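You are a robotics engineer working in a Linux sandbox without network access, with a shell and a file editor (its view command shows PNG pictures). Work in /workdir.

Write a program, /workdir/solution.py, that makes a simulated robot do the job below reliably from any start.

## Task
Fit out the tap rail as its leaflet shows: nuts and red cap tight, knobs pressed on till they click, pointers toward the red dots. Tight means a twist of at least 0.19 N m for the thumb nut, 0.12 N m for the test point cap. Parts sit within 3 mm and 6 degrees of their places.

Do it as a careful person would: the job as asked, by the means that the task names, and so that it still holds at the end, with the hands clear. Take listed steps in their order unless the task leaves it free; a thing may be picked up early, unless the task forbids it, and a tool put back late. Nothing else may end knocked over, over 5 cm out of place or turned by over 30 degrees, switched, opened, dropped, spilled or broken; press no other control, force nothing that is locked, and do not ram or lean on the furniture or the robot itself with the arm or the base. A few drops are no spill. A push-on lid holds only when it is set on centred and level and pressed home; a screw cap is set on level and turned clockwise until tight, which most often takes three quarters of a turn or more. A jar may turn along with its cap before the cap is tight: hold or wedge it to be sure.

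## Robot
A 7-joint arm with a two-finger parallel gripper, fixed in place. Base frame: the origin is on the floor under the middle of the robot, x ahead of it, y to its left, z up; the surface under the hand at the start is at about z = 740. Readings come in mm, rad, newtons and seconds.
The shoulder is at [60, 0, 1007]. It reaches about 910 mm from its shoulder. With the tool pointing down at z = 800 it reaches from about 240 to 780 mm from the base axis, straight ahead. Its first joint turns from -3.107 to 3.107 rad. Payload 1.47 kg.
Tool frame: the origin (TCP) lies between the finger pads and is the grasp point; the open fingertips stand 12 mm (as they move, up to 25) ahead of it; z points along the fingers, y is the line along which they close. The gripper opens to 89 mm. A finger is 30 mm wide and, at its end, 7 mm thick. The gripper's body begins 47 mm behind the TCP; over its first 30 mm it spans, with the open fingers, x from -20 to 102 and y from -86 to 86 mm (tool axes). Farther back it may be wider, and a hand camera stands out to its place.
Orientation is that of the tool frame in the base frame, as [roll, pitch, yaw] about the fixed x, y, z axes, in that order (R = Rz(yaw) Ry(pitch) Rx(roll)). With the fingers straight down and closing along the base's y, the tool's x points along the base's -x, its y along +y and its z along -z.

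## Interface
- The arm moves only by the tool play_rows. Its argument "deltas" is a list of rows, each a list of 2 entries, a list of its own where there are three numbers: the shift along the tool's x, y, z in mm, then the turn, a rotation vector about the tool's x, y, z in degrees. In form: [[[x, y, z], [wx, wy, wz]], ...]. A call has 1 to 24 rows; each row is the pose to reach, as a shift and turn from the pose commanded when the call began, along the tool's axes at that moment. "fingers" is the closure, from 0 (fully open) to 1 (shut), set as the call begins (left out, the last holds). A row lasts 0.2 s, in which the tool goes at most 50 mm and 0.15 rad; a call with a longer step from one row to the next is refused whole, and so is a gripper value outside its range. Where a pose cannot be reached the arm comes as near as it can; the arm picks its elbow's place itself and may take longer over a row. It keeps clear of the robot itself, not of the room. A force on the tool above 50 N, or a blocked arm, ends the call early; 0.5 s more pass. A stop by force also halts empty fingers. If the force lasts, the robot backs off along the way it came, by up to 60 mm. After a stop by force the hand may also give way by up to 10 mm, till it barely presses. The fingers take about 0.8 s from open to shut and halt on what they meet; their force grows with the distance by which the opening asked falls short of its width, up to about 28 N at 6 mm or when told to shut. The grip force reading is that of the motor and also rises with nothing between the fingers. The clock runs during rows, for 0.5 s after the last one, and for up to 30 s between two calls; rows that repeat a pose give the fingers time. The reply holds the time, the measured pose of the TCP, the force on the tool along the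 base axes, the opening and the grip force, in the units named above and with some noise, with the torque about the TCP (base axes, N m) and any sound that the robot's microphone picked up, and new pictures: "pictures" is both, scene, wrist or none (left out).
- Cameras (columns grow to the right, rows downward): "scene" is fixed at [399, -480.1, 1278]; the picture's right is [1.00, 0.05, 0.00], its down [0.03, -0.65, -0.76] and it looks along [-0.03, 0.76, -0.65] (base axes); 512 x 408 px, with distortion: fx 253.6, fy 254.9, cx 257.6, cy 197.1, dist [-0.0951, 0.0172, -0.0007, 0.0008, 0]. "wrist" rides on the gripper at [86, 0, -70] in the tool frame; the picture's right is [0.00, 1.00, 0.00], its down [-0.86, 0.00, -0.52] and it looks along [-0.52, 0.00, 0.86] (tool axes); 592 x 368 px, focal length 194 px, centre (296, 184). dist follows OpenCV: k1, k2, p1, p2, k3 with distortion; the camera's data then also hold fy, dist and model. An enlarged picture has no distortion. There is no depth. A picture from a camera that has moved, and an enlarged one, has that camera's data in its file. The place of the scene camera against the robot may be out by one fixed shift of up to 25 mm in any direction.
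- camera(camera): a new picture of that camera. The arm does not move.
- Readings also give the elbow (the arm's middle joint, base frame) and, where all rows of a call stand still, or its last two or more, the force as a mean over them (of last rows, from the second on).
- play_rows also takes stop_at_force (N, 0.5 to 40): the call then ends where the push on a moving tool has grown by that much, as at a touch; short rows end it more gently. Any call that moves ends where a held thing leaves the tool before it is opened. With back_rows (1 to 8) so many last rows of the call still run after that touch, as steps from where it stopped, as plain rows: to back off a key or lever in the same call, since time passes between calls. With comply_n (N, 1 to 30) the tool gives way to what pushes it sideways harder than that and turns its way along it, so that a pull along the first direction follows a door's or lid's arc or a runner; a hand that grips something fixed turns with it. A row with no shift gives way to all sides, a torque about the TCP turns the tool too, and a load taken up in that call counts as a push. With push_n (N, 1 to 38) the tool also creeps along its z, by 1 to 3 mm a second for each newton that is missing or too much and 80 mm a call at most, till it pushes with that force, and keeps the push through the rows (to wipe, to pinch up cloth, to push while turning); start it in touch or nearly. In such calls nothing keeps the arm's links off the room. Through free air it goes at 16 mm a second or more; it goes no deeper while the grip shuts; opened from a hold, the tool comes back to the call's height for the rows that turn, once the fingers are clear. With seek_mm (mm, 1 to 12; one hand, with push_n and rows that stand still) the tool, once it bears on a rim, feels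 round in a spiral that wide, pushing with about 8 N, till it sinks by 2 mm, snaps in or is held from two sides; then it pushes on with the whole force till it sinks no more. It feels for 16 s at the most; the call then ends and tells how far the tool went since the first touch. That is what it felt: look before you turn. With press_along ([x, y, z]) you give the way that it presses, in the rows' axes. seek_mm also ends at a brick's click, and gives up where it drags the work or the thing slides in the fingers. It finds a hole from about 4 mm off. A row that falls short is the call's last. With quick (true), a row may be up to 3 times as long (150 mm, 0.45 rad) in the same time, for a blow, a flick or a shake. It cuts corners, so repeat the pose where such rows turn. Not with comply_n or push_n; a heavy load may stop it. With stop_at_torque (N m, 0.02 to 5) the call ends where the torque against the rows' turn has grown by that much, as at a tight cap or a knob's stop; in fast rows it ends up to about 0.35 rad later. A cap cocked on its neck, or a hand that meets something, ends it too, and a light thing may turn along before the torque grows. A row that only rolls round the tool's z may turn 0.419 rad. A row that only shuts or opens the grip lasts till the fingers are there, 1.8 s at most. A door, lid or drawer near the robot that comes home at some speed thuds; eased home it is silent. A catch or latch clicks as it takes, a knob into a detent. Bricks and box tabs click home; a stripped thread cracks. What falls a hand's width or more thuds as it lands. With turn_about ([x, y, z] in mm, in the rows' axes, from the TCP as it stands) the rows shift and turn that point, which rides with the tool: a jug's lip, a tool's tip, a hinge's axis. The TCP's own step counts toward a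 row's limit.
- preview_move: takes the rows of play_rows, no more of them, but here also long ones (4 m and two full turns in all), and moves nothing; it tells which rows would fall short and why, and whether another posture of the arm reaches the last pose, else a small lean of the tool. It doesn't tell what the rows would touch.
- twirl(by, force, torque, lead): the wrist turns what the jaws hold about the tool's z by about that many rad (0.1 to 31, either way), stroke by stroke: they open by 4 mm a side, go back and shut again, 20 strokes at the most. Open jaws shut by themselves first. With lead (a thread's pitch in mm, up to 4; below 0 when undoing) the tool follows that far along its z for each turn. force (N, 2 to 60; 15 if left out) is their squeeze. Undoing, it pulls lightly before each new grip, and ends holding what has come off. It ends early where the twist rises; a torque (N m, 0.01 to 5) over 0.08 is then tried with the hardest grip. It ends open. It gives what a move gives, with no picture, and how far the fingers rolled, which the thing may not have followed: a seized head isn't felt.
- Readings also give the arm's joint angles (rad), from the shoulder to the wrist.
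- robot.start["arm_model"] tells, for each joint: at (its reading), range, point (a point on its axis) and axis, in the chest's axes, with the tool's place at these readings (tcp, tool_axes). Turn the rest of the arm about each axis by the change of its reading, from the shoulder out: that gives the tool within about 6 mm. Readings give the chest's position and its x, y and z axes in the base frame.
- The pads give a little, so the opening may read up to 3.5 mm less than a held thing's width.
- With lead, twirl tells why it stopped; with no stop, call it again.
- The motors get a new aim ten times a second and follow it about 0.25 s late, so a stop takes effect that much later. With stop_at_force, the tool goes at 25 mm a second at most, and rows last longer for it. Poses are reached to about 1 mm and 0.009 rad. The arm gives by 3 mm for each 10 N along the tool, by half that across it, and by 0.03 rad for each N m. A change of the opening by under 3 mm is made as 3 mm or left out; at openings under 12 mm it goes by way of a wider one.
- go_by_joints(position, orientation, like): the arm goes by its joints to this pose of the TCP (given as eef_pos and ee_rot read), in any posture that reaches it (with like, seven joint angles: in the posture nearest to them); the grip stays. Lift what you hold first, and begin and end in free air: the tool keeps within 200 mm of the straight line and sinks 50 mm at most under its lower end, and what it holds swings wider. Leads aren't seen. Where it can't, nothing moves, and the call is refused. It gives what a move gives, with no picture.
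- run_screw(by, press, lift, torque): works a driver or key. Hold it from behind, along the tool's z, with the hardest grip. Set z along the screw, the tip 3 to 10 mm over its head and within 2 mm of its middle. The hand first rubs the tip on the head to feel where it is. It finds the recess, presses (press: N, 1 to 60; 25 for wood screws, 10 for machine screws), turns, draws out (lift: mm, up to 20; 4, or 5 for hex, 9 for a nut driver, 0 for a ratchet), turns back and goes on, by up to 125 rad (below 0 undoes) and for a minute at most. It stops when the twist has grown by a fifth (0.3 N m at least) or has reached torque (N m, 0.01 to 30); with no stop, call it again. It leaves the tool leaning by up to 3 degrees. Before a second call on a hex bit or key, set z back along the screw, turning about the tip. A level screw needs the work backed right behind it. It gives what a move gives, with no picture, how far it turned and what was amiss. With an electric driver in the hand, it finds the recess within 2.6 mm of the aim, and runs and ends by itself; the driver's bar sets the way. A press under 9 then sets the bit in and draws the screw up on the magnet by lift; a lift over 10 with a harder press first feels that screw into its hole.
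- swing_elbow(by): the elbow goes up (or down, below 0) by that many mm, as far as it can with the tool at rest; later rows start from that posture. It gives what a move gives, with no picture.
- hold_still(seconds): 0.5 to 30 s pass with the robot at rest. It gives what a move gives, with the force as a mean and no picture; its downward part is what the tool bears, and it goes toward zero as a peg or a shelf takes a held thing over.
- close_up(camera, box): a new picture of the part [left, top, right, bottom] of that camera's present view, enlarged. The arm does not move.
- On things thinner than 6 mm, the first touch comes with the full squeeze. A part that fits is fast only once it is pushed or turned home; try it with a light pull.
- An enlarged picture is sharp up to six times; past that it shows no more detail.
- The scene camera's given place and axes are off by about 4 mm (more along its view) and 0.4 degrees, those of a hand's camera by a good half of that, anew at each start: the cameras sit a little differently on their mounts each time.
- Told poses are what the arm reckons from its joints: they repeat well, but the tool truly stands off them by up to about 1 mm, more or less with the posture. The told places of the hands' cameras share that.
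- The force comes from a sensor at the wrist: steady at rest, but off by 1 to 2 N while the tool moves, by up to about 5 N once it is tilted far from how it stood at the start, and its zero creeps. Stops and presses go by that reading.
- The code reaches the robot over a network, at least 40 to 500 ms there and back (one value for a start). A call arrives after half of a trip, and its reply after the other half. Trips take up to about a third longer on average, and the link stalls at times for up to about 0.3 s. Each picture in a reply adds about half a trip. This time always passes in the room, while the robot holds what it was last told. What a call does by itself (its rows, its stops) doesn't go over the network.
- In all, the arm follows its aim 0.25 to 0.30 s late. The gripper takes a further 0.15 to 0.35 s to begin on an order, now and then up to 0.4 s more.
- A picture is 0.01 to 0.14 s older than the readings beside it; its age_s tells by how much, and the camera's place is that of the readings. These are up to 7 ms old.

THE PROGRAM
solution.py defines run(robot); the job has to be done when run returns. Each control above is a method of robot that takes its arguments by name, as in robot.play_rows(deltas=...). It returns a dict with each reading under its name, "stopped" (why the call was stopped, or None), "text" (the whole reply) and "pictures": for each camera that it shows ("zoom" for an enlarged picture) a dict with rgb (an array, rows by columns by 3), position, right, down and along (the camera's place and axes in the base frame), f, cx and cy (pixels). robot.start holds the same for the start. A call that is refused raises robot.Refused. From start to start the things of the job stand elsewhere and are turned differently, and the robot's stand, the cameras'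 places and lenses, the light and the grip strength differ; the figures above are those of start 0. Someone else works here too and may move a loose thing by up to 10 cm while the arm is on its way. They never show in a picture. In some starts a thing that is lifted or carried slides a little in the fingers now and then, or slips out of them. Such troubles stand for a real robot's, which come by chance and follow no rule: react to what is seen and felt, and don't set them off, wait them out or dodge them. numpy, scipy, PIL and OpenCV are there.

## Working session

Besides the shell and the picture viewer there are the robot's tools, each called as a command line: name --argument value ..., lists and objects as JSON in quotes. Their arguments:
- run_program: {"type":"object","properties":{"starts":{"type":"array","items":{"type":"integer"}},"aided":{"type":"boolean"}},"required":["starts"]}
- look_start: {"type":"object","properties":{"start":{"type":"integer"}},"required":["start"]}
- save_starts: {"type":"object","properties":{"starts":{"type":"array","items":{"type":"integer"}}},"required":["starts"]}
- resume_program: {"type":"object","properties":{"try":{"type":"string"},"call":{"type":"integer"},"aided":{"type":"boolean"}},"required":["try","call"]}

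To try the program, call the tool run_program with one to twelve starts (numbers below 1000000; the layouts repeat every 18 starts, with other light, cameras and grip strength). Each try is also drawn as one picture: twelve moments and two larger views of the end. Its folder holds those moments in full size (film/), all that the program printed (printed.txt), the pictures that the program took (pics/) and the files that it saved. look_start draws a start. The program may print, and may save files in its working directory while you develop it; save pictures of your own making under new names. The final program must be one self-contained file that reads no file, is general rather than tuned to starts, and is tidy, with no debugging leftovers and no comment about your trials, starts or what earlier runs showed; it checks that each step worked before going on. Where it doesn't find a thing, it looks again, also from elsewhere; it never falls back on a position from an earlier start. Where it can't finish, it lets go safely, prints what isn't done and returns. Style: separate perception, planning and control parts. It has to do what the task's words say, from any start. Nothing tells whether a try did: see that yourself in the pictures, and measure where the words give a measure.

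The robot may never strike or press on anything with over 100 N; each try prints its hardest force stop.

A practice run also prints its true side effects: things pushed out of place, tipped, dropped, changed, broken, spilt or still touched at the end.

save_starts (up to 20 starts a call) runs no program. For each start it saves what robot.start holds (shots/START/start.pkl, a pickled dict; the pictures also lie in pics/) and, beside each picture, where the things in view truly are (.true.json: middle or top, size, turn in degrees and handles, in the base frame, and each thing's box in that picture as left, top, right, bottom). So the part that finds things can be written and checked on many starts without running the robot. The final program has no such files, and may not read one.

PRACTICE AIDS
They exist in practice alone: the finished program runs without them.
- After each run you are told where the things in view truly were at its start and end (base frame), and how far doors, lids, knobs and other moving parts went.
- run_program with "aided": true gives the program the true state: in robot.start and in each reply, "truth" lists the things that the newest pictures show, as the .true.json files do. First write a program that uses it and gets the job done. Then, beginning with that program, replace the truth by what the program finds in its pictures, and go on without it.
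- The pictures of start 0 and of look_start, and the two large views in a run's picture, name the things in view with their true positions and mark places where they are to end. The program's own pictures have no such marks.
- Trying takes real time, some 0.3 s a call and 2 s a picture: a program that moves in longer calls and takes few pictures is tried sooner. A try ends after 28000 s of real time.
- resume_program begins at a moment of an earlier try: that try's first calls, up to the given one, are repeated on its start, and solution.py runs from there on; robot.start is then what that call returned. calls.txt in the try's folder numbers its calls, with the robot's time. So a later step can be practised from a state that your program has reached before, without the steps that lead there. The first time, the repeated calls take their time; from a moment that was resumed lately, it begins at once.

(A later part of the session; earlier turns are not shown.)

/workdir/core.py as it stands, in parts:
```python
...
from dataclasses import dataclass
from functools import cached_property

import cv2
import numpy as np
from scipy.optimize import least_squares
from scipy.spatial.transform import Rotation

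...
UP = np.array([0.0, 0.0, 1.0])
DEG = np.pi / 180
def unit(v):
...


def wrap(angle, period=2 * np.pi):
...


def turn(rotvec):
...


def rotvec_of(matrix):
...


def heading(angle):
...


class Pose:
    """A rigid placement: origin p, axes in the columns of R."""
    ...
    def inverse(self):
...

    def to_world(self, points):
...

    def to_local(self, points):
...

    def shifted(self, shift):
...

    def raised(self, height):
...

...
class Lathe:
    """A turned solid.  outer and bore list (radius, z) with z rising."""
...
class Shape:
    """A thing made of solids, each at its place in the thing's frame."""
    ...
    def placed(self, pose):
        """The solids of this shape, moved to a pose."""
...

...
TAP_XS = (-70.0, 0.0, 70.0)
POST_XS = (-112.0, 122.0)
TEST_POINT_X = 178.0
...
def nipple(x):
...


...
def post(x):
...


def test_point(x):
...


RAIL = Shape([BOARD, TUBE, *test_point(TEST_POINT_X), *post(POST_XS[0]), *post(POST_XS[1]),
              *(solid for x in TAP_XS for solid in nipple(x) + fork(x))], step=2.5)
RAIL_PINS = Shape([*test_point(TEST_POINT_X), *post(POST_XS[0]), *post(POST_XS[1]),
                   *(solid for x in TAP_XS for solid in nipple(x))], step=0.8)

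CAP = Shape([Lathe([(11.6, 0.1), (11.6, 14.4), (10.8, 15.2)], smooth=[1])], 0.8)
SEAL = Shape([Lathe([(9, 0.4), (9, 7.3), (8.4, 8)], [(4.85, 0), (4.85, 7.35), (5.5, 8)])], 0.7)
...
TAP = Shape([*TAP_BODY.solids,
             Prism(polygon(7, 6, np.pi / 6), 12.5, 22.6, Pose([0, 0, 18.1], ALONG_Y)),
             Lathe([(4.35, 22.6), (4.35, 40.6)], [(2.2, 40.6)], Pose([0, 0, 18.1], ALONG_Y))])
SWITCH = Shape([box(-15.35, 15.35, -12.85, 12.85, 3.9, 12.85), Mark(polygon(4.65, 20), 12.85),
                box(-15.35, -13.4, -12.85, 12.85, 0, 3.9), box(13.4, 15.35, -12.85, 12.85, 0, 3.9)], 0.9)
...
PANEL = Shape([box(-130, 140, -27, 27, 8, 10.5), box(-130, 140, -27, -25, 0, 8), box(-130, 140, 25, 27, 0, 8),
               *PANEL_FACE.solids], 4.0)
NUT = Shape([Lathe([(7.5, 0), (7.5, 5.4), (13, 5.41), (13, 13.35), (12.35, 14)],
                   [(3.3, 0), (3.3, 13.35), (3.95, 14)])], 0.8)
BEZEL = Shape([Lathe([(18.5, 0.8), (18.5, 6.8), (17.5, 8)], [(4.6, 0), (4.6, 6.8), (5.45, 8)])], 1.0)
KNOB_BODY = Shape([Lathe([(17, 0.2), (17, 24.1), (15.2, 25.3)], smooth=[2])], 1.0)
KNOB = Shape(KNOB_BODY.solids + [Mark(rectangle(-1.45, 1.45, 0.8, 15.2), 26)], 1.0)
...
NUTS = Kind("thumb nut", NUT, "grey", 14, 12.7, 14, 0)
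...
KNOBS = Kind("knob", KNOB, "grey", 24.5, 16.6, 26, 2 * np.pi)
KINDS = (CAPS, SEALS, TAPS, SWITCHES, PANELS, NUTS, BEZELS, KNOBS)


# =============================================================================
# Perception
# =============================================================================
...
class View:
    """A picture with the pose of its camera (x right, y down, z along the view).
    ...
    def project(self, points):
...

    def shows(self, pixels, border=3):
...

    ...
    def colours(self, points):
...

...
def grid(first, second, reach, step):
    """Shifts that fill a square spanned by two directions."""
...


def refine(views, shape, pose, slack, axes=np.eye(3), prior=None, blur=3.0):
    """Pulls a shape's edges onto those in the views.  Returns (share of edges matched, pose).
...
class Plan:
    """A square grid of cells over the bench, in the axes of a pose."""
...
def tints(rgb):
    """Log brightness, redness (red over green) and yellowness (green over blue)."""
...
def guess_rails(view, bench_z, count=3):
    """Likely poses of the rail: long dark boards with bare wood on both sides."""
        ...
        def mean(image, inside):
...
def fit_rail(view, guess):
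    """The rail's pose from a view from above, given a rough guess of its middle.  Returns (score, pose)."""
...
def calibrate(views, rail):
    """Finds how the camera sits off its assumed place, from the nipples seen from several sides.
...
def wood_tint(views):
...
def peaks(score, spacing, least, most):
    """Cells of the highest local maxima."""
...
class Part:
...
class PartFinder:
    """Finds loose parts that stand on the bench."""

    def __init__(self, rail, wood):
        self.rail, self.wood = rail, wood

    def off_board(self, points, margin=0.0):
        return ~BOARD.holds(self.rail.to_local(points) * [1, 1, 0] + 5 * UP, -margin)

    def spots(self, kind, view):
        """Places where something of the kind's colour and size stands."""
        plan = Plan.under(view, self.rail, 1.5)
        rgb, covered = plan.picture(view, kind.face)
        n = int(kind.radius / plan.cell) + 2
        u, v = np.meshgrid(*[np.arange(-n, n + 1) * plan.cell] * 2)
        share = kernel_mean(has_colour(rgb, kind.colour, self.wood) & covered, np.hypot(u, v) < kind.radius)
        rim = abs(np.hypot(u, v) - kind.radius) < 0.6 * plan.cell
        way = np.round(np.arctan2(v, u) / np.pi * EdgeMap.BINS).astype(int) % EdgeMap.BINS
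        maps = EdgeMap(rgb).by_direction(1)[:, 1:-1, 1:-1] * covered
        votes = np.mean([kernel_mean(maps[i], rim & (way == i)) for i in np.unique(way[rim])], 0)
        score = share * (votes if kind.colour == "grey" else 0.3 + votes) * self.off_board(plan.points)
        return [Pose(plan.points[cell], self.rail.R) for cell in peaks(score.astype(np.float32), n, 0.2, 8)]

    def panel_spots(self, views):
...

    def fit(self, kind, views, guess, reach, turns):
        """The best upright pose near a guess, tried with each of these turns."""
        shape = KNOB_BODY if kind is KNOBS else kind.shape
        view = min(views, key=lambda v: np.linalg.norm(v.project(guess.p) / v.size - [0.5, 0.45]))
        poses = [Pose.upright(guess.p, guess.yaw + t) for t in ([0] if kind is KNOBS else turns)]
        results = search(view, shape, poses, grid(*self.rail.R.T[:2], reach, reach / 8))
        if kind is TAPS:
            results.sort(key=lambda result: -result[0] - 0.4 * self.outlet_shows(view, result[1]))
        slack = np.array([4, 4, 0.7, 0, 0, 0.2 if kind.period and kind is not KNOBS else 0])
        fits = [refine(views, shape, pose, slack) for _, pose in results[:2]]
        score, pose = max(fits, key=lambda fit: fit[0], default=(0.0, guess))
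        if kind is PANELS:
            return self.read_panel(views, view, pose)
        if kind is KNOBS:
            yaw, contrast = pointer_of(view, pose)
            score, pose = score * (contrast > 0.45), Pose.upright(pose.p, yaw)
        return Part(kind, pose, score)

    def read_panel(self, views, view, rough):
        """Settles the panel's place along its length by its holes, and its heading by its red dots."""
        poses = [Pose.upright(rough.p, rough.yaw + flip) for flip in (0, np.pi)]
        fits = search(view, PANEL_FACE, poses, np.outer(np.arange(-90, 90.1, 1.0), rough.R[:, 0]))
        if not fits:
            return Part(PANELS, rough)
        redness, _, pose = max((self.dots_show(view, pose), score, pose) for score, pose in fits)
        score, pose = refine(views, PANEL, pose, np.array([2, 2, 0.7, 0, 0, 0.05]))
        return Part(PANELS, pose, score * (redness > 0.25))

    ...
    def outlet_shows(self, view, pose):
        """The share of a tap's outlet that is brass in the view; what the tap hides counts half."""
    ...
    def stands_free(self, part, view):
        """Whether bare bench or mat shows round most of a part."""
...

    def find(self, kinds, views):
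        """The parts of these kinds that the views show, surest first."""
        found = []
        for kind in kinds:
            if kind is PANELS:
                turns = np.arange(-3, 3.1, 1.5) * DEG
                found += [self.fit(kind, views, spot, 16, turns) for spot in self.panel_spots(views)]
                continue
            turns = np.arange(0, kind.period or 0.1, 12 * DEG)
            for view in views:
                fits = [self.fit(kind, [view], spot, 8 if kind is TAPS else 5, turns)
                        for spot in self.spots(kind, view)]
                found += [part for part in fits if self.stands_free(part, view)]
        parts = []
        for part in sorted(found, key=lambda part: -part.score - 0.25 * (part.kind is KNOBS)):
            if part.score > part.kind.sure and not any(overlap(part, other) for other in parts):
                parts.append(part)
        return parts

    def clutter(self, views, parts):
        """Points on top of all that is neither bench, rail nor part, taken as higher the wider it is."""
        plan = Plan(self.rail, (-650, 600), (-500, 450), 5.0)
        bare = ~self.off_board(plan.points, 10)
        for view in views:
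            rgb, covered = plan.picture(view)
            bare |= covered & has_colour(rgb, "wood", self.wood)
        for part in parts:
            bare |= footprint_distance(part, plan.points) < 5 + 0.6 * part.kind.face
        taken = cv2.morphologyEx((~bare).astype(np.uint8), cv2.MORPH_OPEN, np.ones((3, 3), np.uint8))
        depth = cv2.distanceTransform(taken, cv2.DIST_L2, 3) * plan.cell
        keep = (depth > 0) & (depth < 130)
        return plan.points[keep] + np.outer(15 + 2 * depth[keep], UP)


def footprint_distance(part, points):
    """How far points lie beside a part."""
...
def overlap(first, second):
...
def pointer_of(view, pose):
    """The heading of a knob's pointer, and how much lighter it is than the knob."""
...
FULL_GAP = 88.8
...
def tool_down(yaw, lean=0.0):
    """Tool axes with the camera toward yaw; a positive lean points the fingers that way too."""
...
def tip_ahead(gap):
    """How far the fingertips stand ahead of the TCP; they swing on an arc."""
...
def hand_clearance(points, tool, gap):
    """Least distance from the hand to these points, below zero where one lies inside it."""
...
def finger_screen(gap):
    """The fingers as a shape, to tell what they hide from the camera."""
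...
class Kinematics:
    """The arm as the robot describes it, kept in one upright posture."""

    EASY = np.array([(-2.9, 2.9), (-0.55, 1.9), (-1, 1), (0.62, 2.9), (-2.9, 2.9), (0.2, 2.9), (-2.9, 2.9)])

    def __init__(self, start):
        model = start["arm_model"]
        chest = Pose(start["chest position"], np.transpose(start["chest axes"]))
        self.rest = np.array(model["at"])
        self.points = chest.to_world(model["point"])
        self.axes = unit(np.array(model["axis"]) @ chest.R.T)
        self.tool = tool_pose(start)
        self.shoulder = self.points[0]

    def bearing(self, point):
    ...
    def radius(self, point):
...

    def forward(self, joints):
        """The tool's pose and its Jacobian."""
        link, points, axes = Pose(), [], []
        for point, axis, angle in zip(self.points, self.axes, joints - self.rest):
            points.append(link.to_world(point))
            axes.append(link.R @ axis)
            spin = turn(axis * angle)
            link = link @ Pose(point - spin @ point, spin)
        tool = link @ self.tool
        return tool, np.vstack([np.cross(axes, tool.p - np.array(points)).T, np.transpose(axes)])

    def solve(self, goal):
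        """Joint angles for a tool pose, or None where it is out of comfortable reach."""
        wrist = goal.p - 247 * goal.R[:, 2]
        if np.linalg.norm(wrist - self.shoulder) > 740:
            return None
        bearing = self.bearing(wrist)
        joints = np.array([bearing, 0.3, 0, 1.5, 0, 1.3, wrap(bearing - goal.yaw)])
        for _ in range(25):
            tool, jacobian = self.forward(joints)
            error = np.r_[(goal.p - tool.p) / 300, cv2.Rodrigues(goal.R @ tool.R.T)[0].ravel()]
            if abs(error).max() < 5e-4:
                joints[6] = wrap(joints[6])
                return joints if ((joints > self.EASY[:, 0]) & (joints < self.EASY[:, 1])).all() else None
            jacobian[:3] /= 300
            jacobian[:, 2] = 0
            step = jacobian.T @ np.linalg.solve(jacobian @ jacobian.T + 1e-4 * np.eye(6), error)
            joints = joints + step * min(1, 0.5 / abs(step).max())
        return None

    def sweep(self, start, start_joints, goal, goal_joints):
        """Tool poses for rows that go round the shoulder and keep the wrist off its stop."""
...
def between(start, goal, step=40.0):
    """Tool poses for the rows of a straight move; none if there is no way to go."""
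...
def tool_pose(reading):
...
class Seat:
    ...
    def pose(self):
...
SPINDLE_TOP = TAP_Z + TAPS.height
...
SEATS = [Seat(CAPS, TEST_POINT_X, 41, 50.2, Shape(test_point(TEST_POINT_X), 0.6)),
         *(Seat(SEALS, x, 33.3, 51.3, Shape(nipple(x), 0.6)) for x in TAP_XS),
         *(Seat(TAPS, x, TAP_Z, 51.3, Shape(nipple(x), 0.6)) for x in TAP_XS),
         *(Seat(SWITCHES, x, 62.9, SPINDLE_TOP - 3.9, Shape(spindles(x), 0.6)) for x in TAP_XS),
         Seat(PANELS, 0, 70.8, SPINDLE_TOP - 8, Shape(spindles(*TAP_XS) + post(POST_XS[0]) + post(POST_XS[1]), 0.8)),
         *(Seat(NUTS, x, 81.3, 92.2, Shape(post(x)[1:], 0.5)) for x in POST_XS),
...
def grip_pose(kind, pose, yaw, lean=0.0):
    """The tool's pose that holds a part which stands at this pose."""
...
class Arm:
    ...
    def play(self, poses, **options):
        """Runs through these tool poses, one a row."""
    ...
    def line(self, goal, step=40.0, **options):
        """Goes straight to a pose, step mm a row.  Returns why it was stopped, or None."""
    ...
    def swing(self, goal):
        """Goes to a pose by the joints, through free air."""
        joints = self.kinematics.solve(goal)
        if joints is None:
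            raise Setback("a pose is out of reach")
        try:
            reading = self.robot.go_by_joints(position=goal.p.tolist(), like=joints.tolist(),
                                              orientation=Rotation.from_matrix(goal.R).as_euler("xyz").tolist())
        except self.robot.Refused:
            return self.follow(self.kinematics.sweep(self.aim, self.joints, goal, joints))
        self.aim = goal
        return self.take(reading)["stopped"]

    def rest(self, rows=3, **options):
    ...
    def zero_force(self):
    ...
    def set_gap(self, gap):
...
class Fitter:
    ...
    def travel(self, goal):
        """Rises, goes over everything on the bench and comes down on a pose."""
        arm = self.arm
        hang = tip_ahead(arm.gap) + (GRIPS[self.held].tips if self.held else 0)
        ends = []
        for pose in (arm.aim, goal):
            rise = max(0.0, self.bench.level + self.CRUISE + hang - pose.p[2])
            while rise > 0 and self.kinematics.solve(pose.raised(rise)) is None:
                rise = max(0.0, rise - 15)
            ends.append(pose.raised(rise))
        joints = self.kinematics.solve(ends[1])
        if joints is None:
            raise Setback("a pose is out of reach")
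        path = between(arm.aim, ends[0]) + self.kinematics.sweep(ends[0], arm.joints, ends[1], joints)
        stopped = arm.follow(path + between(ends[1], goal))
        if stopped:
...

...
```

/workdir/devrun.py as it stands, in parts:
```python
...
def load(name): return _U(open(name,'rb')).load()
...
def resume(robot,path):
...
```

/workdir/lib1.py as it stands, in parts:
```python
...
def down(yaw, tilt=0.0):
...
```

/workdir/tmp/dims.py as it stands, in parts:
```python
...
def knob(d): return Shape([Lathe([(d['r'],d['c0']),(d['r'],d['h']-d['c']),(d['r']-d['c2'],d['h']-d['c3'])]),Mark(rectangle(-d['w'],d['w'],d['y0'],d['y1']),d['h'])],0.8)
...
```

resume_program --try "023_start0" --call 525

```text
start 0: the program ran to its end; ended at 1769 s after 271 calls; force stops 0; side effects: none; picture: runs/025_start0/film.png
truly, at the start (base frame, mm): tap seal middle [527.0, 81.0, 744.0], turned 171.0 degrees; gas tap middle [403.0, 159.0, 776.0], turned 63.0 degrees; spark switch middle [693.0, -119.0, 746.0], turned -149.0 degrees; bezel middle [475.0, -59.0, 744.0], turned -173.0 degrees; tap seal middle [475.0, 177.0, 744.0], turned -173.0 degrees; gas tap middle [558.0, 278.0, 776.0], turned -160.0 degrees; spark switch middle [755.0, -149.0, 746.0], turned -118.0 degrees; bezel middle [507.0, 1.0, 744.0], turned -18.0 degrees; tap seal middle [412.0, 267.0, 744.0], turned 102.0 degrees; gas tap middle [702.0, 264.0, 776.0], turned -140.0 degrees; spark switch middle [407.0, 60.0, 746.0], turned -143.0 degrees; bezel middle [515.0, -194.0, 744.0], turned -81.0 degrees; control panel middle [713.0, 55.0, 745.0], turned -88.0 degrees; control knob middle [507.0, -288.0, 753.0], turned 78.0 degrees; control knob middle [704.0, -270.0,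 753.0], turned -100.0 degrees; control knob middle [656.0, -211.0, 753.0], turned -20.0 degrees
truly, at the end (base frame, mm): bezel middle [594.0, -55.0, 826.0], turned 166.0 degrees; gas tap middle [607.0, 15.0, 818.0], turned -90.0 degrees; bezel middle [594.0, 15.0, 826.0], turned -8.0 degrees; gas tap middle [607.0, -55.0, 818.0], turned -91.0 degrees; bezel middle [594.0, 85.0, 826.0], turned -10.0 degrees; control panel middle [594.0, 10.0, 816.0], turned -90.0 degrees; control knob middle [593.0, 15.0, 847.0], turned -87.0 degrees; control knob middle [593.0, 85.0, 847.0], turned -93.0 degrees; control knob middle [593.0, -55.0, 848.0], turned -90.0 degrees; thumb nut middle [593.0, -107.0, 829.0], turned -99.0 degrees; test point cap middle [593.0, -163.0, 790.0], turned 97.0 degrees; tap rail leaflet middle [892.0, 60.0, 873.0], turned -90.0 degrees; orange t-shirt middle [651.0, -456.0, 773.0], its own corners (two of the hem, then the upper outer ends) [[570.0, -463.0, 741.0], [642.0, -451.0, 741.0], [696.0, -557.0, 741.0], [594.0, -381.0, 741.0]], the middle of its top edge [736.0, -479.0, 743.0], 21% lying open; tin leaflet middle [892.0, -360.0, 873.0], turned -90.0 degrees; new electrode middle [523.0, 352.0, 770.0], turned 90.0 degrees
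0.13 17.63] T [0.02, 0.23, 0.02] gap 33.2 27.2 stop  {}
[]
held 0.2843212192924423 [-1.38 -0.11 -0.05]
  seated 0.64 [-69.88  -0.24  94.15] 0.0
touch 94.55408960073487 ["stopped in row 10: the force on the tool changed by as much as was asked; the commanded pose now lies on the row's line, as far along as the tool got"]
(94.5 2.3) (94.5 4.2) (94.5 6.8) (94.5 8.2) (94.5 9.8) (94.5 11.4) (94.5 12.5) (94.5 15.2) (94.5 16.4) (94.5 17.8) (94.5 19.5) (94.5 20.3) (94.5 22.9) (94.5 24.1)   seated 0.71 [-70.01  -0.41  93.57] 0.0
knob at x = 0 on the rail
  seen 0.8 [-0.51 -0.18 -0.31] 1.1
  down None
  two views 0.68 [ 506.99 -288.39  739.6 ] [ 0.6   0.76 33.9 ]
  grip 33.2 27.9 [0.03 0.06 0.26]
  held 0.65 [ 0.57 -0.13 33.9 ] [-0.03 -0.89  0.  ]
  assembly 0.37 [ 0.38 -0.28 -0.74]
  pin 0.48 [ 0.45 -0.25 -0.8 ]
  foot [  0.34  -0.04 112.49] stopped in row 7: the force on
    push 8 to 94.8 foot [-0.02  0.08 94.79] t 1633.1 z 127.9 aim [-0.01 -0.07 -0.7 ] F [0.21 0.21 4.38] T [-0.05, -0.13, 0.03] gap 33.2 28.0 stop  {}
[]
held 0.4828165891642791 [ 0.11  0.08 -0.  ]
  seated 0.66 [-0.02 -0.01 94.67] -0.0
touch 95.68804134835034 ["stopped in row 10: the force on the tool changed by as much as was asked; the commanded pose now lies on the row's line, as far along as the tool got"]
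(95.6 2.4) (95.5 4.3) (95.5 6.2) (95.4 8.9) (95.4 10.5) (95.4 11.7) (95.4 13.2) (95.3 14.9) (95.3 15.9) (95.3 18.6) (95.2 20.3) (94.4 20.5) heard: snap (94.4 22.1) (94.4 23.0)   seated 0.65 [-0.1  -0.06 93.37] -0.0
knob at x = 70 on the rail
  seen 0.6 [-0.1  -0.25  0.09] -1.3
  down None
  two views 0.57 [ 656.46 -210.63  740.11] [ 0.33 -0.86 32.58]
  grip 33.2 28.1 [-0.12 -0.11  0.44]
  held 0.59 [ 0.06 -0.25 32.67] [-0.27  0.61  0.09]
  assembly 0.36 [-0.   -0.94  0.54]
  pin 0.43 [ 0.02 -0.85  0.5 ]
  foot [ -0.07   0.37 111.42] stopped in row 8: the force on
    push 12 to 93.5 foot [-0.47  1.08 93.62] t 1726.5 z 126.8 aim [ 0.24 -0.47 -1.42] F [-1.27  1.74  7.07] T [0.0, 0.0, 0.02] gap 33.2 27.6 stop  {}
[]
held 0.4719861754368145 [ 0.   -0.05  0.04]
  seated 0.57 [69.89  0.25 94.12] 0.0
touch 94.38381137409726 ["stopped in row 10: the force on the tool changed by as much as was asked; the commanded pose now lies on the row's line, as far along as the tool got"]
(94.5 2.2) (94.2 5.2) (94.2 7.2) (94.2 8.6) (94.1 10.1) (94.1 11.6) (94.1 12.8) (94.3 15.5) (94.3 17.0) (94.3 18.7) (94.3 20.2) (94.2 21.1) (94.2 22.6) (94.2 25.6)   seated 0.55 [69.77 -0.03 94.19] -0.0
checkpoint knobs 1769.1
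```

```bash
cd /workdir; sed -n '/checkpoint bezels/,/^held/p' runs/025_start0/printed.txt | cut -c1-300; grep -n "$(grep 'checkpoint bezels' runs/025_start0/printed.txt | cut -d' ' -f3)" runs/025_start0/calls.txt; tail -1 runs/025_start0/calls.txt; ./lastpics 025 -12: 0.66
```

```text
checkpoint bezels 1450.2
knob at x = -70 on the rail
  seen 0.69 [-0.1   1.17 -0.66] -2.8
  down None
  two views 0.61 [ 704.44 -270.3   740.14] [-0.14 -0.15 33.06]
  grip 33.6 27.4 [ 0.17 -0.03  0.07]
  held 0.55 [-0.4  -0.17 33.11] [-0.25 -0.01  0.15]
  assembly 0.42 [ 0.62 -0.19 -0.34]
  pin 0.62 [ 0.46  0.05 -0.67]
  foot [ -0.16   0.25 112.25] stopped in row 8: the force on
    push 8 to 112.3 foot [ -0.21   0.61 112.25] t 1493.1 z 144.7 aim [ 0.06 -0.2  -0.6 ] F [-0.83 -0.27  4.13] T [-0.03, -0.02, 0.01] gap 33.6 28.0 stop  {}
    push 14 to 94.7 foot [-0.26  0.55 94.85] t 1508.4 z 127.3 aim [ 1.08 -0.3  -1.8 ] F [-3.23 -0.47  8.33] T [-0.02, 0.14, 0.01] gap 33.6 27.9 stop  {}
    push 20 to 94.7 foot [-0.28  0.69 94.85] t 1518.3 z 127.3 aim [ 1.5  -0.3  -3.18] F [-5.33 -0.77 12.93] T [-0.04, 0.24, 0.02] gap 33.6 27.2 stop  {}
    push 26 to 91.9 foot [-0.95  0.78 92.25] t 1533.1 z 124.7 aim [ 1.62 -0.29 -4.59] F [-6.03  0.13 17.63] T [0.02, 0.23, 0.02] gap 33.2 27.2 stop  {}
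[]
held 0.2843212192924423 [-1.38 -0.11 -0.05]
607:607 1450.2 s play_rows
796 1769.1 s play_rows
```

View /workdir/tmp/a.png

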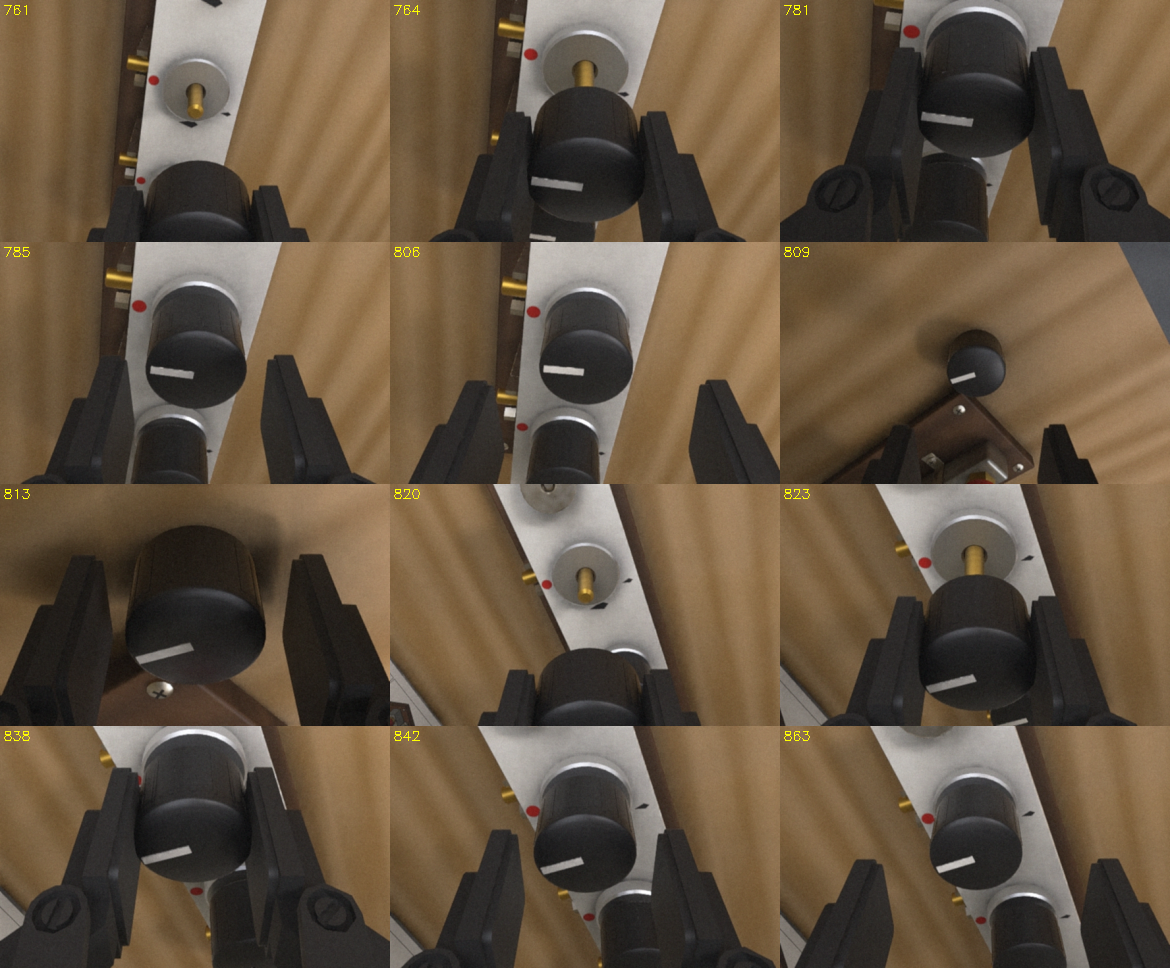

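```bash
cd /workdir; cat > exp.py <<'E'
def text(arm): return arm.reading['text'].split('chest axes')[1].split('\n',1)[1:]
def shove(job,x,z,gap,top,yaw):
    arm=job.arm
    home=Pose(job.bench.rail.to_world([x,0,z])+UP*tip_ahead(gap),tool_down(job.bench.rail.yaw+yaw))
    job.travel(home.raised(60)); arm.set_gap(gap); arm.line(home.raised(5)); arm.zero_force()
    arm.line(home.raised(-4),2,stop_at_force=4); print('touch',x,arm.pose.p[2]-home.p[2]+z)
    a0=arm.aim; d=np.zeros(3)
    for i in range(16):
        step=-UP*3+arm.GIVE*arm.force*[1,1,0]; d+=step
        arm.play([arm.aim.shifted(step/2)]+[arm.aim.shifted(step)]*2); print('(%.1f %.1f)'%(arm.pose.p[2]-home.p[2]+z,arm.force[2]),*[(k,v) for k,v in arm.reading.items() if k in ('heard','sound','sounds') or 'snap' in str(v)[:40]],end=' ')
        if arm.force[2]>top: break
    print('cmd',d)
    arm.line(arm.aim.shifted(-d),5); arm.rest(); print('back',arm.force,arm.pose.p-a0.p)
    arm.line(home.raised(60))
def run(robot):
    if robot.start['time']<1000:
        job=resume(robot,'022_start0/ck_switches.pkl')
        shove(job,0,SPINDLE_TOP,0,38,np.pi/2)
        shove(job,70,63.3+12.85,11,38,np.pi/2)
        return
    job=resume(robot,'025_start0/ck_knobs.pkl'); arm=job.arm
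    shove(job,70,120,6,40,np.pi/2)
    tool=grip_pose(NUTS,job.bench.rail@SEATS[12].pose,job.bench.rail.yaw+np.pi)
    job.travel(tool.raised(60)); arm.set_gap(36); arm.line(tool,10,stop_at_force=5); arm.rest(); print(arm.reading['ft_torque']); arm.set_gap(0); arm.rest(); y0=arm.pose.yaw
    for i in range(10):
        print('(%.1f %.2f)'%(wrap(arm.pose.yaw-y0)/DEG,arm.reading['ft_torque'][2]),end=' ')
        arm.play([arm.aim@Pose([0,0,0],turn([0,0,-0.7*DEG]))]*3)
    for i in range(6):
        arm.play([arm.aim@Pose([0,0,0],turn([0,0,-3*DEG]))]*3)
        print('(%.1f %.2f)'%(wrap(arm.pose.yaw-y0)/DEG,arm.reading['ft_torque'][2]),end=' ')
    print('\ntighten')
    for i in range(22):
        arm.play([arm.aim@Pose([0,0,0],turn([0,0,(3 if i<4 else 1.5)*DEG]))]*3)
        print('(%.1f %.2f)'%(wrap(arm.pose.yaw-y0)/DEG,arm.reading['ft_torque'][2]),*text(arm)[:0],end=' ')
    print(arm.reading['text'])
    arm.set_gap(36); arm.line(arm.aim.raised(50))
E
./mkexp
```

```text
(no output)
```

resume_program --try "022_start0" --call 427

```text
start 0: the program ran to its end; ended at 892 s after 34 calls; force stops 0; side effects: none; picture: runs/026_start0/film.png
truly, at the start (base frame, mm): tap seal middle [527.0, 81.0, 744.0], turned 171.0 degrees; gas tap middle [403.0, 159.0, 776.0], turned 63.0 degrees; spark switch middle [693.0, -119.0, 746.0], turned -149.0 degrees; bezel middle [475.0, -59.0, 744.0], turned -173.0 degrees; tap seal middle [475.0, 177.0, 744.0], turned -173.0 degrees; gas tap middle [558.0, 278.0, 776.0], turned -160.0 degrees; spark switch middle [755.0, -149.0, 746.0], turned -118.0 degrees; bezel middle [507.0, 1.0, 744.0], turned -18.0 degrees; tap seal middle [412.0, 267.0, 744.0], turned 102.0 degrees; gas tap middle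 [702.0, 264.0, 776.0], turned -140.0 degrees; spark switch middle [407.0, 60.0, 746.0], turned -143.0 degrees; bezel middle [515.0, -194.0, 744.0], turned -81.0 degrees; control panel middle [713.0, 55.0, 745.0], turned -88.0 degrees; control knob middle [507.0, -288.0, 753.0], turned 78.0 degrees; control knob middle [704.0, -270.0, 753.0], turned -100.0 degrees; control knob middle [656.0, -211.0, 753.0], turned -20.0 degrees
truly, at the end (base frame, mm): gas tap middle [608.0, 85.0, 818.0], turned -90.0 degrees; spark switch middle [594.0, -56.0, 810.0], turned -91.0 degrees; bezel middle [475.0, -59.0, 744.0], turned -173.0 degrees; gas tap middle [607.0, 15.0, 818.0], turned -91.0 degrees; spark switch middle [593.0, 15.0, 811.0], turned 89.0 degrees; bezel middle [507.0, 1.0, 744.0], turned -18.0 degrees; tap seal middle [594.0, 85.0, 778.0], turned 104.0 degrees; gas tap middle [608.0, -55.0, 818.0], turned -91.0 degrees; spark switch middle [594.0, 85.0, 811.0], turned -91.0 degrees; bezel middle [515.0, -194.0, 744.0], turned -81.0 degrees; control panel middle [713.0, 55.0, 745.0], turned -88.0 degrees; control knob middle [507.0, -288.0, 753.0], turned 78.0 degrees; control knob middle [704.0, -270.0, 753.0], turned -100.0 degrees; control knob middle [656.0, -211.0, 753.0], turned -20.0 degrees; thumb nut middle [631.0, 260.0, 747.0], turned 39.0 degrees; thumb nut middle [362.0, 298.0, 747.0], turned -26.0 degrees
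touch 0 113.74165613051352
(113.4 5.5) (113.4 9.7) (113.7 14.0) (113.8 19.3) (113.9 24.0) (113.8 25.9) (113.6 30.5) (113.5 34.9) (113.5 39.3) cmd [ -5.75  -0.31 -27.  ]
back [ 0.1  -0.03  0.49] [ 0.23 -0.14  0.7 ]
touch 70 76.63444912015383
(76.6 4.5) (76.5 9.6) (76.5 14.9) (76.5 19.4) (76.4 23.5) (76.4 27.7) (76.4 32.0) (76.3 36.2) (76.3 40.5) cmd [ -6.86   0.73 -27.  ]
back [0.25 0.07 0.34] [ 0.08 -0.04  0.7 ]
```

resume_program --try "025_start0" --call 796

```text
start 0: the program ran to its end; ended at 1880 s after 64 calls; force stops 0; side effects: none; picture: runs/027_start0/film.png
truly, at the start (base frame, mm): tap seal middle [527.0, 81.0, 744.0], turned 171.0 degrees; gas tap middle [403.0, 159.0, 776.0], turned 63.0 degrees; spark switch middle [693.0, -119.0, 746.0], turned -149.0 degrees; bezel middle [475.0, -59.0, 744.0], turned -173.0 degrees; tap seal middle [475.0, 177.0, 744.0], turned -173.0 degrees; gas tap middle [558.0, 278.0, 776.0], turned -160.0 degrees; spark switch middle [755.0, -149.0, 746.0], turned -118.0 degrees; bezel middle [507.0, 1.0, 744.0], turned -18.0 degrees; tap seal middle [412.0, 267.0, 744.0], turned 102.0 degrees; gas tap middle [702.0, 264.0, 776.0], turned -140.0 degrees; spark switch middle [407.0, 60.0, 746.0], turned -143.0 degrees; bezel middle [515.0, -194.0, 744.0], turned -81.0 degrees; control panel middle [713.0, 55.0, 745.0], turned -88.0 degrees; control knob middle [507.0, -288.0, 753.0], turned 78.0 degrees; control knob middle [704.0, -270.0, 753.0], turned -100.0 degrees; control knob middle [656.0, -211.0, 753.0], turned -20.0 degrees
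truly, at the end (base frame, mm): bezel middle [594.0, -55.0, 826.0], turned 166.0 degrees; bezel middle [594.0, 15.0, 826.0], turned -8.0 degrees; gas tap middle [608.0, -55.0, 818.0], turned -91.0 degrees; control panel middle [594.0, 10.0, 816.0], turned -90.0 degrees; control knob middle [593.0, 15.0, 847.0], turned -87.0 degrees; control knob middle [593.0, 85.0, 847.0], turned -93.0 degrees; control knob middle [594.0, -55.0, 847.0], turned -90.0 degrees; thumb nut middle [593.0, -107.0, 829.0], turned -103.0 degrees; test point cap middle [593.0, -163.0, 790.0], turned 97.0 degrees; tap rail leaflet middle [892.0, 60.0, 873.0], turned -90.0 degrees; orange t-shirt middle [651.0, -456.0, 773.0], its own corners (two of the hem, then the upper outer ends) [[570.0, -463.0, 741.0], [642.0, -451.0, 741.0], [696.0, -557.0, 741.0], [594.0, -381.0, 741.0]], the middle of its top edge [736.0, -479.0, 743.0], 21% lying open; tin leaflet middle [892.0, -360.0, 873.0], turned -90.0 degrees
touch 70 121.08338522416932
(121.0 4.9) (120.9 9.3) (120.8 13.5) (120.8 18.3) (120.7 22.6) (120.6 26.7) (119.8 29.8) ('heard', 'snap') (119.7 34.1) (119.7 38.0) (119.7 42.0) cmd [ -6.55   0.87 -30.  ]
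back [-0.03  0.21  0.22] [0.18 0.16 0.5 ]
[-0.04, -0.09, 0.02]
(0.0 0.12) (0.4 -0.05) (0.9 -0.01) (1.8 -0.01) (2.4 0.03) (3.1 -0.03) (3.6 -0.03) (4.6 -0.07) (5.1 -0.06) (5.6 -0.12) (9.3 -0.11) (12.6 -0.10) (15.5 -0.02) (18.9 -0.04) (21.9 0.01) (24.5 0.02) 
tighten
(22.1 0.00) (19.0 0.15) (16.0 0.20) (12.9 0.21) (11.6 0.19) (10.3 0.20) (8.8 0.26) (7.3 0.29) (6.0 0.30) (4.2 0.20) (2.9 0.28) (1.1 0.26) (-0.1 0.32) (-1.9 0.29) (-3.1 0.19) (-5.0 0.17) (-6.0 0.25) (-7.8 0.20) (-9.4 0.26) (-10.7 0.25) (-12.2 0.20) (-13.9 0.21) time: 1875.4
eef_pos: [593.8, -106.4, 849.6]
ee_rot: [-3.14, 0.002, 1.332]
ft_force: [3.9, 0.2, -2.0]
mean force: [3.5, 0.86, -1.97]
ft_torque: [-0.05, -0.06, 0.21]
finger_gap: 26.0
gripper_force: 28.5
joint angles: [-0.223, 0.38, 0.03, 1.895, -0.017, 0.867, -1.517]
elbow: [213.9, -33.2, 1260.0]
joints allow a turn about the tool's z of: [5.236, -2.094]
chest position: [0.2, -0.1, 1007.1]
chest axes: [[1.0, 0.0, -0.0002], [0.0, 1.0, 0.0], [0.0002, 0.0, 1.0]]
```

```bash
cd /workdir; cat > tmp/t.py <<'E'
from tmp.pv import *
import glob
S=pickle.load(open('shots/0/start.pkl','rb'))
K=Kinematics(S)
print(np.array(S['arm_model']['range']).T)
for j4 in (0.0,0.1,0.2,0.3,0.4,0.5,0.62,0.8):
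    t,_=K.forward(np.array([0,0.5,0,j4,0,1.3,0])); w=t.p-247*t.R[:,2]; print(j4,round(np.linalg.norm(w-K.shoulder),1),end=' | ')
print()
NM={'tap seal':'se','gas tap':'ta','spark switch':'sw','bezel':'be','control knob':'kn','control panel':'PANEL','test point cap':'ca','thumb nut':'nu'}
for s in range(18):
    S=pickle.load(open(f'shots/{s}/start.pkl','rb')); K=Kinematics(S); T={}
    for f in ('scene','wrist'):
        for t in json.load(open(f'shots/{s}/pics/000_{f}.true.json'))['things']:
            if t['name'] in NM: T[tuple(t['centre'])]=t
    print(s,K.shoulder.round(),len(T),'tilt',max(t['tilt'] for t in T.values()),[(NM[t['name']],int(K.radius(np.array(c))))+((int(wrap(t['yaw']*DEG-K.bearing(np.array(c)),np.pi)/DEG),) if t['name']=='control panel' else ()) for c,t in T.items() if K.radius(np.array(c))>690 or K.radius(np.array(c))<260])
E
./py tmp/t.py
```

```text
[[-3.05 -2.02 -3.05 -0.05 -3.05 -1.66 -3.05]
 [ 3.05  2.06  3.05  3.16  3.05  3.11  3.05]]
0.0 710.5 | 0.1 716.7 | 0.2 721.3 | 0.3 724.1 | 0.4 725.1 | 0.5 724.4 | 0.62 721.2 | 0.8 711.7 | 
0 [  60.    0. 1007.] 16 tilt 0 [('sw', 710), ('ta', 694), ('kn', 698)]
1 [  60.    0. 1007.] 16 tilt 0 [('ta', 754)]
2 [  60.   -0. 1007.] 16 tilt 0 [('sw', 703), ('se', 736), ('sw', 708)]
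3 [  60.    0. 1007.] 16 tilt 1 [('ta', 708), ('kn', 710)]
4 [  60.   -0. 1007.] 16 tilt 1 [('se', 824), ('sw', 706), ('kn', 718)]
5 [  60.    0. 1007.] 16 tilt 1 [('sw', 695), ('se', 746), ('PANEL', 694, 79), ('kn', 714), ('nu', 777)]
6 [  60.   -0. 1007.] 16 tilt 1 [('se', 729), ('PANEL', 705, 87), ('kn', 751), ('kn', 779)]
7 [  60.    0. 1007.] 16 tilt 0 [('sw', 723), ('ta', 694), ('kn', 729)]
8 [  60.   -0. 1007.] 16 tilt 0 [('sw', 702), ('kn', 734)]
9 [  60.   -0. 1007.] 16 tilt 0 [('kn', 696)]
10 [  60.   -0. 1007.] 16 tilt 0 [('PANEL', 691, 68), ('kn', 701)]
11 [  60.    0. 1007.] 16 tilt 0 [('se', 783), ('ta', 724), ('se', 693), ('sw', 693)]
12 [  60.    0. 1007.] 16 tilt 0 [('be', 706), ('kn', 713)]
13 [  60.   -0. 1007.] 16 tilt 0 [('sw', 693), ('sw', 703)]
14 [  60.    0. 1007.] 16 tilt 1 [('ta', 719), ('sw', 698), ('PANEL', 731, 86), ('kn', 744), ('kn', 765)]
15 [  60.   -0. 1007.] 16 tilt 0 [('ta', 728), ('sw', 700)]
16 [  60.    0. 1007.] 16 tilt 1 [('PANEL', 690, 87), ('kn', 713), ('kn', 696)]
17 [  60.    0. 1007.] 16 tilt 0 [('se', 720), ('sw', 740), ('ta', 806), ('PANEL', 718, 75)]
```

```bash
cd /workdir; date; cp -r src tmp/src_v1; python3 - <<'E'
p='src/12_things.py'; s=open(p).read()
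a=s.index('KNOB_BODY = Shape(')
s=s[:a]+'''KNOB = Shape([Lathe([(17, 0.2), (17, 24.1), (15.2, 25.3)], smooth=[2])], 1.0)


@dataclass(frozen=True, eq=False)
class Kind:
    """A sort of loose part."""

    name: str
    shape: Shape
    colour: str
    face: float           # height of the face by which it is found
    radius: float         # of that face
    height: float
    period: float = 0.0   # the turn after which it looks the same; 0 if any turn will do
    turned: bool = True   # whether its outline is the same from all sides
    sure: float = 0.53    # the share of its edges that has to show


CAPS = Kind("red cap", CAP, "red", 15, 11.2, 15.2, sure=0.4)
SEALS = Kind("seal", SEAL, "green", 8, 8.8, 8, sure=0.45)
TAPS = Kind("tap", TAP, "brass", 22, 13, 72.3, 2 * np.pi, False, 0.3)
SWITCHES = Kind("spark switch", SWITCH, "blue", 12.85, 14, 12.85, np.pi, False, 0.45)
PANELS = Kind("control panel", PANEL, "grey", 10.5, 27, 10.5, 2 * np.pi, False)
NUTS = Kind("thumb nut", NUT, "grey", 14, 12.7, 14, sure=0.5)
BEZELS = Kind("bezel", BEZEL, "grey", 8, 18, 8, sure=0.5)
KNOBS = Kind("knob", KNOB, "grey", 24.5, 16.6, 26, 2 * np.pi, sure=0.5)
KINDS = (CAPS, SEALS, TAPS, SWITCHES, PANELS, NUTS, BEZELS, KNOBS)


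@dataclass(frozen=True, eq=False)
class Seat:
    """Where a part belongs on the rail."""

    kind: Kind
    x: float
    z: float       # of the part's foot when it is home
    entry: float   # of the part's foot when it meets its pin
    pin: Shape     # what it goes on to

    @property
    def pose(self):
        return Pose([self.x, 0, self.z])

    @property
    def depth(self):
        return self.entry - self.z

    @property
    def name(self):
        return f"{self.kind.name} at x = {self.x:.0f} on the rail"


SPINDLE_TOP = 113.7


def spindles(*xs):
    return Shape([Lathe([(3.9, SPINDLE_TOP - 22), (3.9, SPINDLE_TOP - 1.4), (2.5, SPINDLE_TOP)], at=Pose([x, 0, 0]))
                  for x in xs], 0.6)


# In the leaflet's order.
SEATS = [Seat(CAPS, TEST_POINT_X, 41.4, 50.2, Shape(test_point(TEST_POINT_X), 0.6)),
         *(Seat(SEALS, x, 33.2, 51.3, Shape(nipple(x), 0.6)) for x in TAP_XS),
         *(Seat(TAPS, x, 41.4, 51.3, Shape(nipple(x), 0.6)) for x in TAP_XS),
         *(Seat(SWITCHES, x, 63.3, SPINDLE_TOP - 3.9, spindles(x)) for x in TAP_XS),
         Seat(PANELS, 0, 70.9, SPINDLE_TOP - 8, spindles(*TAP_XS)),
         *(Seat(NUTS, x, 81.3, 92.2, Shape(post(x)[1:], 0.5)) for x in POST_XS),
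         *(Seat(BEZELS, x, 81.5, SPINDLE_TOP, spindles(x)) for x in TAP_XS),
         *(Seat(KNOBS, x, 93.7, SPINDLE_TOP, spindles(x)) for x in TAP_XS)]


'''
a=s.index('RAIL_PINS = '); b=s.index('CAP = Shape')
s=s[:a]+'\n'+s[b:]
open(p,'w').write(s)

p='src/26_parts.py'; s=open(p).read()
s=s.replace('''    """Finds loose parts that stand on the bench."""

    def __init__(self, rail, wood):
        self.rail, self.wood = rail, wood
''','''    """Finds loose parts that stand on the bench, round the rail with what is fitted to it."""

    def __init__(self, rail, assembly, wood):
        self.rail, self.assembly, self.wood = rail, assembly, wood

    def in_sight(self, point, view, border=0.0):
        """Whether a point shows, at least border mm inside the picture."""
        sight = point + np.outer(np.arange(0, 200, 2.0), unit(view.camera.p - point))
        screens = view.screens + [(self.assembly, self.rail)]
        return (view.shows(view.project(point), border * view.f / np.linalg.norm(view.camera.p - point))
                and not any(shape.holds(place.to_local(sight), -2).any() for shape, place in screens))
''')
s=s.replace('''        return [Pose(plan.points[cell], self.rail.R) for cell in peaks(score.astype(np.float32), n, 0.2, 8)]''',
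'''        points = [plan.points[cell] for cell in peaks(score.astype(np.float32), n, 0.2, 14)]
        return [Pose(point, self.rail.R) for point in points
                if self.in_sight(point + kind.face * UP, view, 0.7 * kind.radius)][:8]''')
a=s.index('    def fit(self, kind'); b=s.index('    def read_panel')
s=s[:a]+'''    def fit(self, kind, views, guess):
        """The part of this kind that fits best near a guess."""
        view = min(views, key=lambda v: np.linalg.norm(v.project(guess.p) / v.size - [0.5, 0.45]))
        reach, turns = {PANELS: (16, np.arange(-3, 3.1, 1.5)), TAPS: (8, np.arange(0, 360, 12)),
                        SWITCHES: (5, np.arange(0, 180, 12))}.get(kind, (5, [0]))
        poses = [Pose.upright(guess.p, guess.yaw + t * DEG) for t in turns]
        results = search(view, kind.shape, poses, grid(*self.rail.R.T[:2], reach, reach / 8))
        if kind is TAPS:
            results.sort(key=lambda result: -result[0] - 0.4 * self.outlet_shows(view, result[1]))
        slack = np.array([4, 4, 0.7, 0, 0, 0 if kind.turned else 0.2])
        fits = [refine(views, kind.shape, pose, slack) for _, pose in results[:2]]
        score, pose = max(fits, key=lambda fit: fit[0], default=(0.0, guess))
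        if kind is PANELS:
            return self.read_panel(views, view, pose)
        if kind is KNOBS:
            yaw, contrast = pointer_of(view, pose)
            score, pose = score * (contrast > 0.45), Pose.upright(pose.p, yaw)
        return Part(kind, pose, score)

'''+s[b:]
a=s.index('    def find(self, kinds'); b=s.index('        parts = []\n')
s=s[:a]+'''    def find(self, kinds, views):
        """The parts of these kinds that the views show, surest first."""
        found = []
        for kind in kinds:
            if kind is PANELS:
                found += [self.fit(kind, views, spot) for spot in self.panel_spots(views)]
                continue
            for view in views:
                fits = [self.fit(kind, [view], spot) for spot in self.spots(kind, view)]
                found += [part for part in fits if self.stands_free(part, view)]
'''+s[b:]
s=s.replace('''    def clutter(self''','''    def update(self, parts, kinds, view):
        """A list of parts brought up to date with a close view."""
        found = self.find([kind for kind in kinds if kind is not PANELS], [view])
        for part in parts:
            if any(overlap(part, new) for new in found):
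                continue
            if self.in_sight(part.pose.p + part.kind.face * UP, view, part.kind.radius + 5):
                part = self.fit(part.kind, [view], part.pose)
            if part.score > 0.8 * part.kind.sure:
                found.append(part)
        return found

    def clutter(self''')
s=s.rstrip()+'''


def pointer_turn(view, pose):
    """How far a knob's pointer is turned from the y axis of a pose that is nearly right."""
    along, across = np.arange(3, 13.1, 0.5), np.arange(-4.5, 4.6, 0.15)
    x, y = np.meshgrid(across, along)
    light = tints(view.colours(pose.to_world(np.stack([x, y, np.full_like(x, KNOBS.height)], -1))))[0]
    low, high = light.min(1, keepdims=True), light.max(1, keepdims=True)
    weight = np.clip((light - low) / (high - low + 1e-6) - 0.5, 0, 0.3)
    return -np.arctan(np.polyfit(along, weight @ across / (weight.sum(1) + 1e-6), 1)[0])


def sight_held(view, kind, expected):
    """The pose of the part between the fingers.  Returns (score, pose)."""
    wide = kind is PANELS
    slack = np.array([1.5, 1.5, 1.5 if wide else 0.15, 0.02 * wide, 0.02 * wide, 0 if kind.turned else 0.03])
    score, pose = refine([view], kind.shape, expected, slack, expected.R, blur=8)
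    for _ in range(2 if kind is KNOBS else 0):
        pose = pose @ Pose.upright([0, 0, 0], pointer_turn(view, pose))
    return score, pose


def sight_pin(views, assembly, pin, rail):
    """The rail's pose as it shows close to a pin; each finer fit counts only where it is clear."""
    for shape, slack, blur, least in ((assembly, [2, 2, 1], 8, 0.3), (pin, [1, 1, 0.7], 5, 0.4)):
        score, seen = refine(views, shape, rail, np.r_[slack, 0, 0, 0], blur=blur)
        if score > least and np.linalg.norm((seen.p - rail.p)[:2]) < 1.3 * slack[0]:
            rail = seen
    return rail


def sight_seated(view, seat, rail):
    """The pose of a part on its pin, in the rail's frame.  Returns (score, pose)."""
    kind = seat.kind
    results = search(view, kind.shape, [rail @ seat.pose], np.outer(np.arange(-4, seat.depth + 6, 0.4), UP))
    if not results:
        return 0.0, seat.pose
    score, pose = refine([view], kind.shape, results[0][1], np.array([0.2, 0.2, 2, 0, 0, 0 if kind.turned else 0.05]))
    if kind is KNOBS:
        pose = Pose.upright(pose.p, pointer_of(view, pose)[0])
        pose = pose @ Pose.upright([0, 0, 0], pointer_turn(view, pose))
    return score, rail.inverse() @ pose


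'''
open(p,'w').write(s)

p='src/30_arm_model.py'; s=open(p).read()
s=s.replace('''    def forward(self, joints):''','''    def stretch(self, tool):
        """How far the wrist is from the shoulder."""
        return np.linalg.norm(tool.p - self.WRIST * tool.R[:, 2] - self.shoulder)

    def above(self, tool, height):
        """The pose raised to a height, and drawn in where the arm would be too short for it."""
        tool = tool.raised(max(0.0, height - tool.p[2]))
        for _ in range(30):
            if self.stretch(tool) > self.REACH:
                tool = tool.shifted(-5 * heading(self.bearing(tool.p)))
        return tool

    def forward(self, joints):''')
s=s.replace('''        wrist = goal.p - 247 * goal.R[:, 2]
        if np.linalg.norm(wrist - self.shoulder) > 740:
            return None
        bearing = self.bearing(wrist)
''','''        if self.stretch(goal) > self.REACH:
            return None
        bearing = self.bearing(goal.p - self.WRIST * goal.R[:, 2])
''')
s=s.replace('''(0.2, 2.9), (-2.9, 2.9)])
''','''(0.2, 2.9), (-2.9, 2.9)])
    WRIST = 247.0
    REACH = 717.0
''')
open(p,'w').write(s)
E
cat > src/34_plans.py <<'E'
@dataclass(frozen=True)
class Grip:
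    """A way to hold a kind of part."""

    width: float         # between the pads
    tips: float          # height of the fingertips over the part's foot
    room: float = 14.0   # how much wider the fingers open to take it
    turns: tuple = ()    # the tool's yaws in the part's frame; any if empty
    along: float = 0.0   # the grip's place on the part's x axis
    roll: float = 0.0    # a sideways lean for more reach, which the part takes on as it is gripped
    ask: float = 0.0     # the opening asked for to hold it

    LET_GO = 7.0         # how much wider the fingers open to let go

    def tool(self, pose, yaw, lean=0.0):
        """The tool's pose that holds a part which stands at this pose."""
        axes = tool_down(yaw, lean)
        inset = 15 - 8 * min(1, lean / (12 * DEG))
        tip = pose.to_world([self.along, 0, self.tips + inset * np.sin(lean)])
        return Pose(tip - axes @ [inset - 15, 0, tip_ahead(self.width)], axes)

    @property
    def rolled(self):
        """The roll about the fingertips, in the tool's frame."""
        tip, spin = tip_ahead(self.width) * UP, turn([self.roll, 0, 0])
        return Pose(tip - spin @ tip, spin)


ALONG, ACROSS = (0, np.pi), (np.pi / 2, -np.pi / 2)

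# For each kind, the best grip first.  A seal is soft and is held lightly to stay round.
GRIPS = {CAPS: [Grip(23.2, 4), Grip(23.2, 4, 8)],
         SEALS: [Grip(17.5, 2.5, ask=16), Grip(17.5, 2.5, 8, ask=16)],
         TAPS: [Grip(7.8, 30, 18)],
         SWITCHES: [Grip(30.7, 4, 14, ACROSS), Grip(30.7, 4, 8, ACROSS), Grip(25.7, 5.5, 12, ALONG)],
         PANELS: [Grip(54, 2.8, 14, ALONG, along) for along in (5, -25, 35)]
         + [Grip(54, 4.2, 12, ALONG, 5, roll * DEG) for roll in (-5, 5, -8, 8)],
         NUTS: [Grip(25.6, 4), Grip(25.6, 4, 8)],
         BEZELS: [Grip(36.6, 2.5, 12), Grip(36.6, 2.5, 8)],
         KNOBS: [Grip(33.6, 8), Grip(33.6, 8, 8)]}


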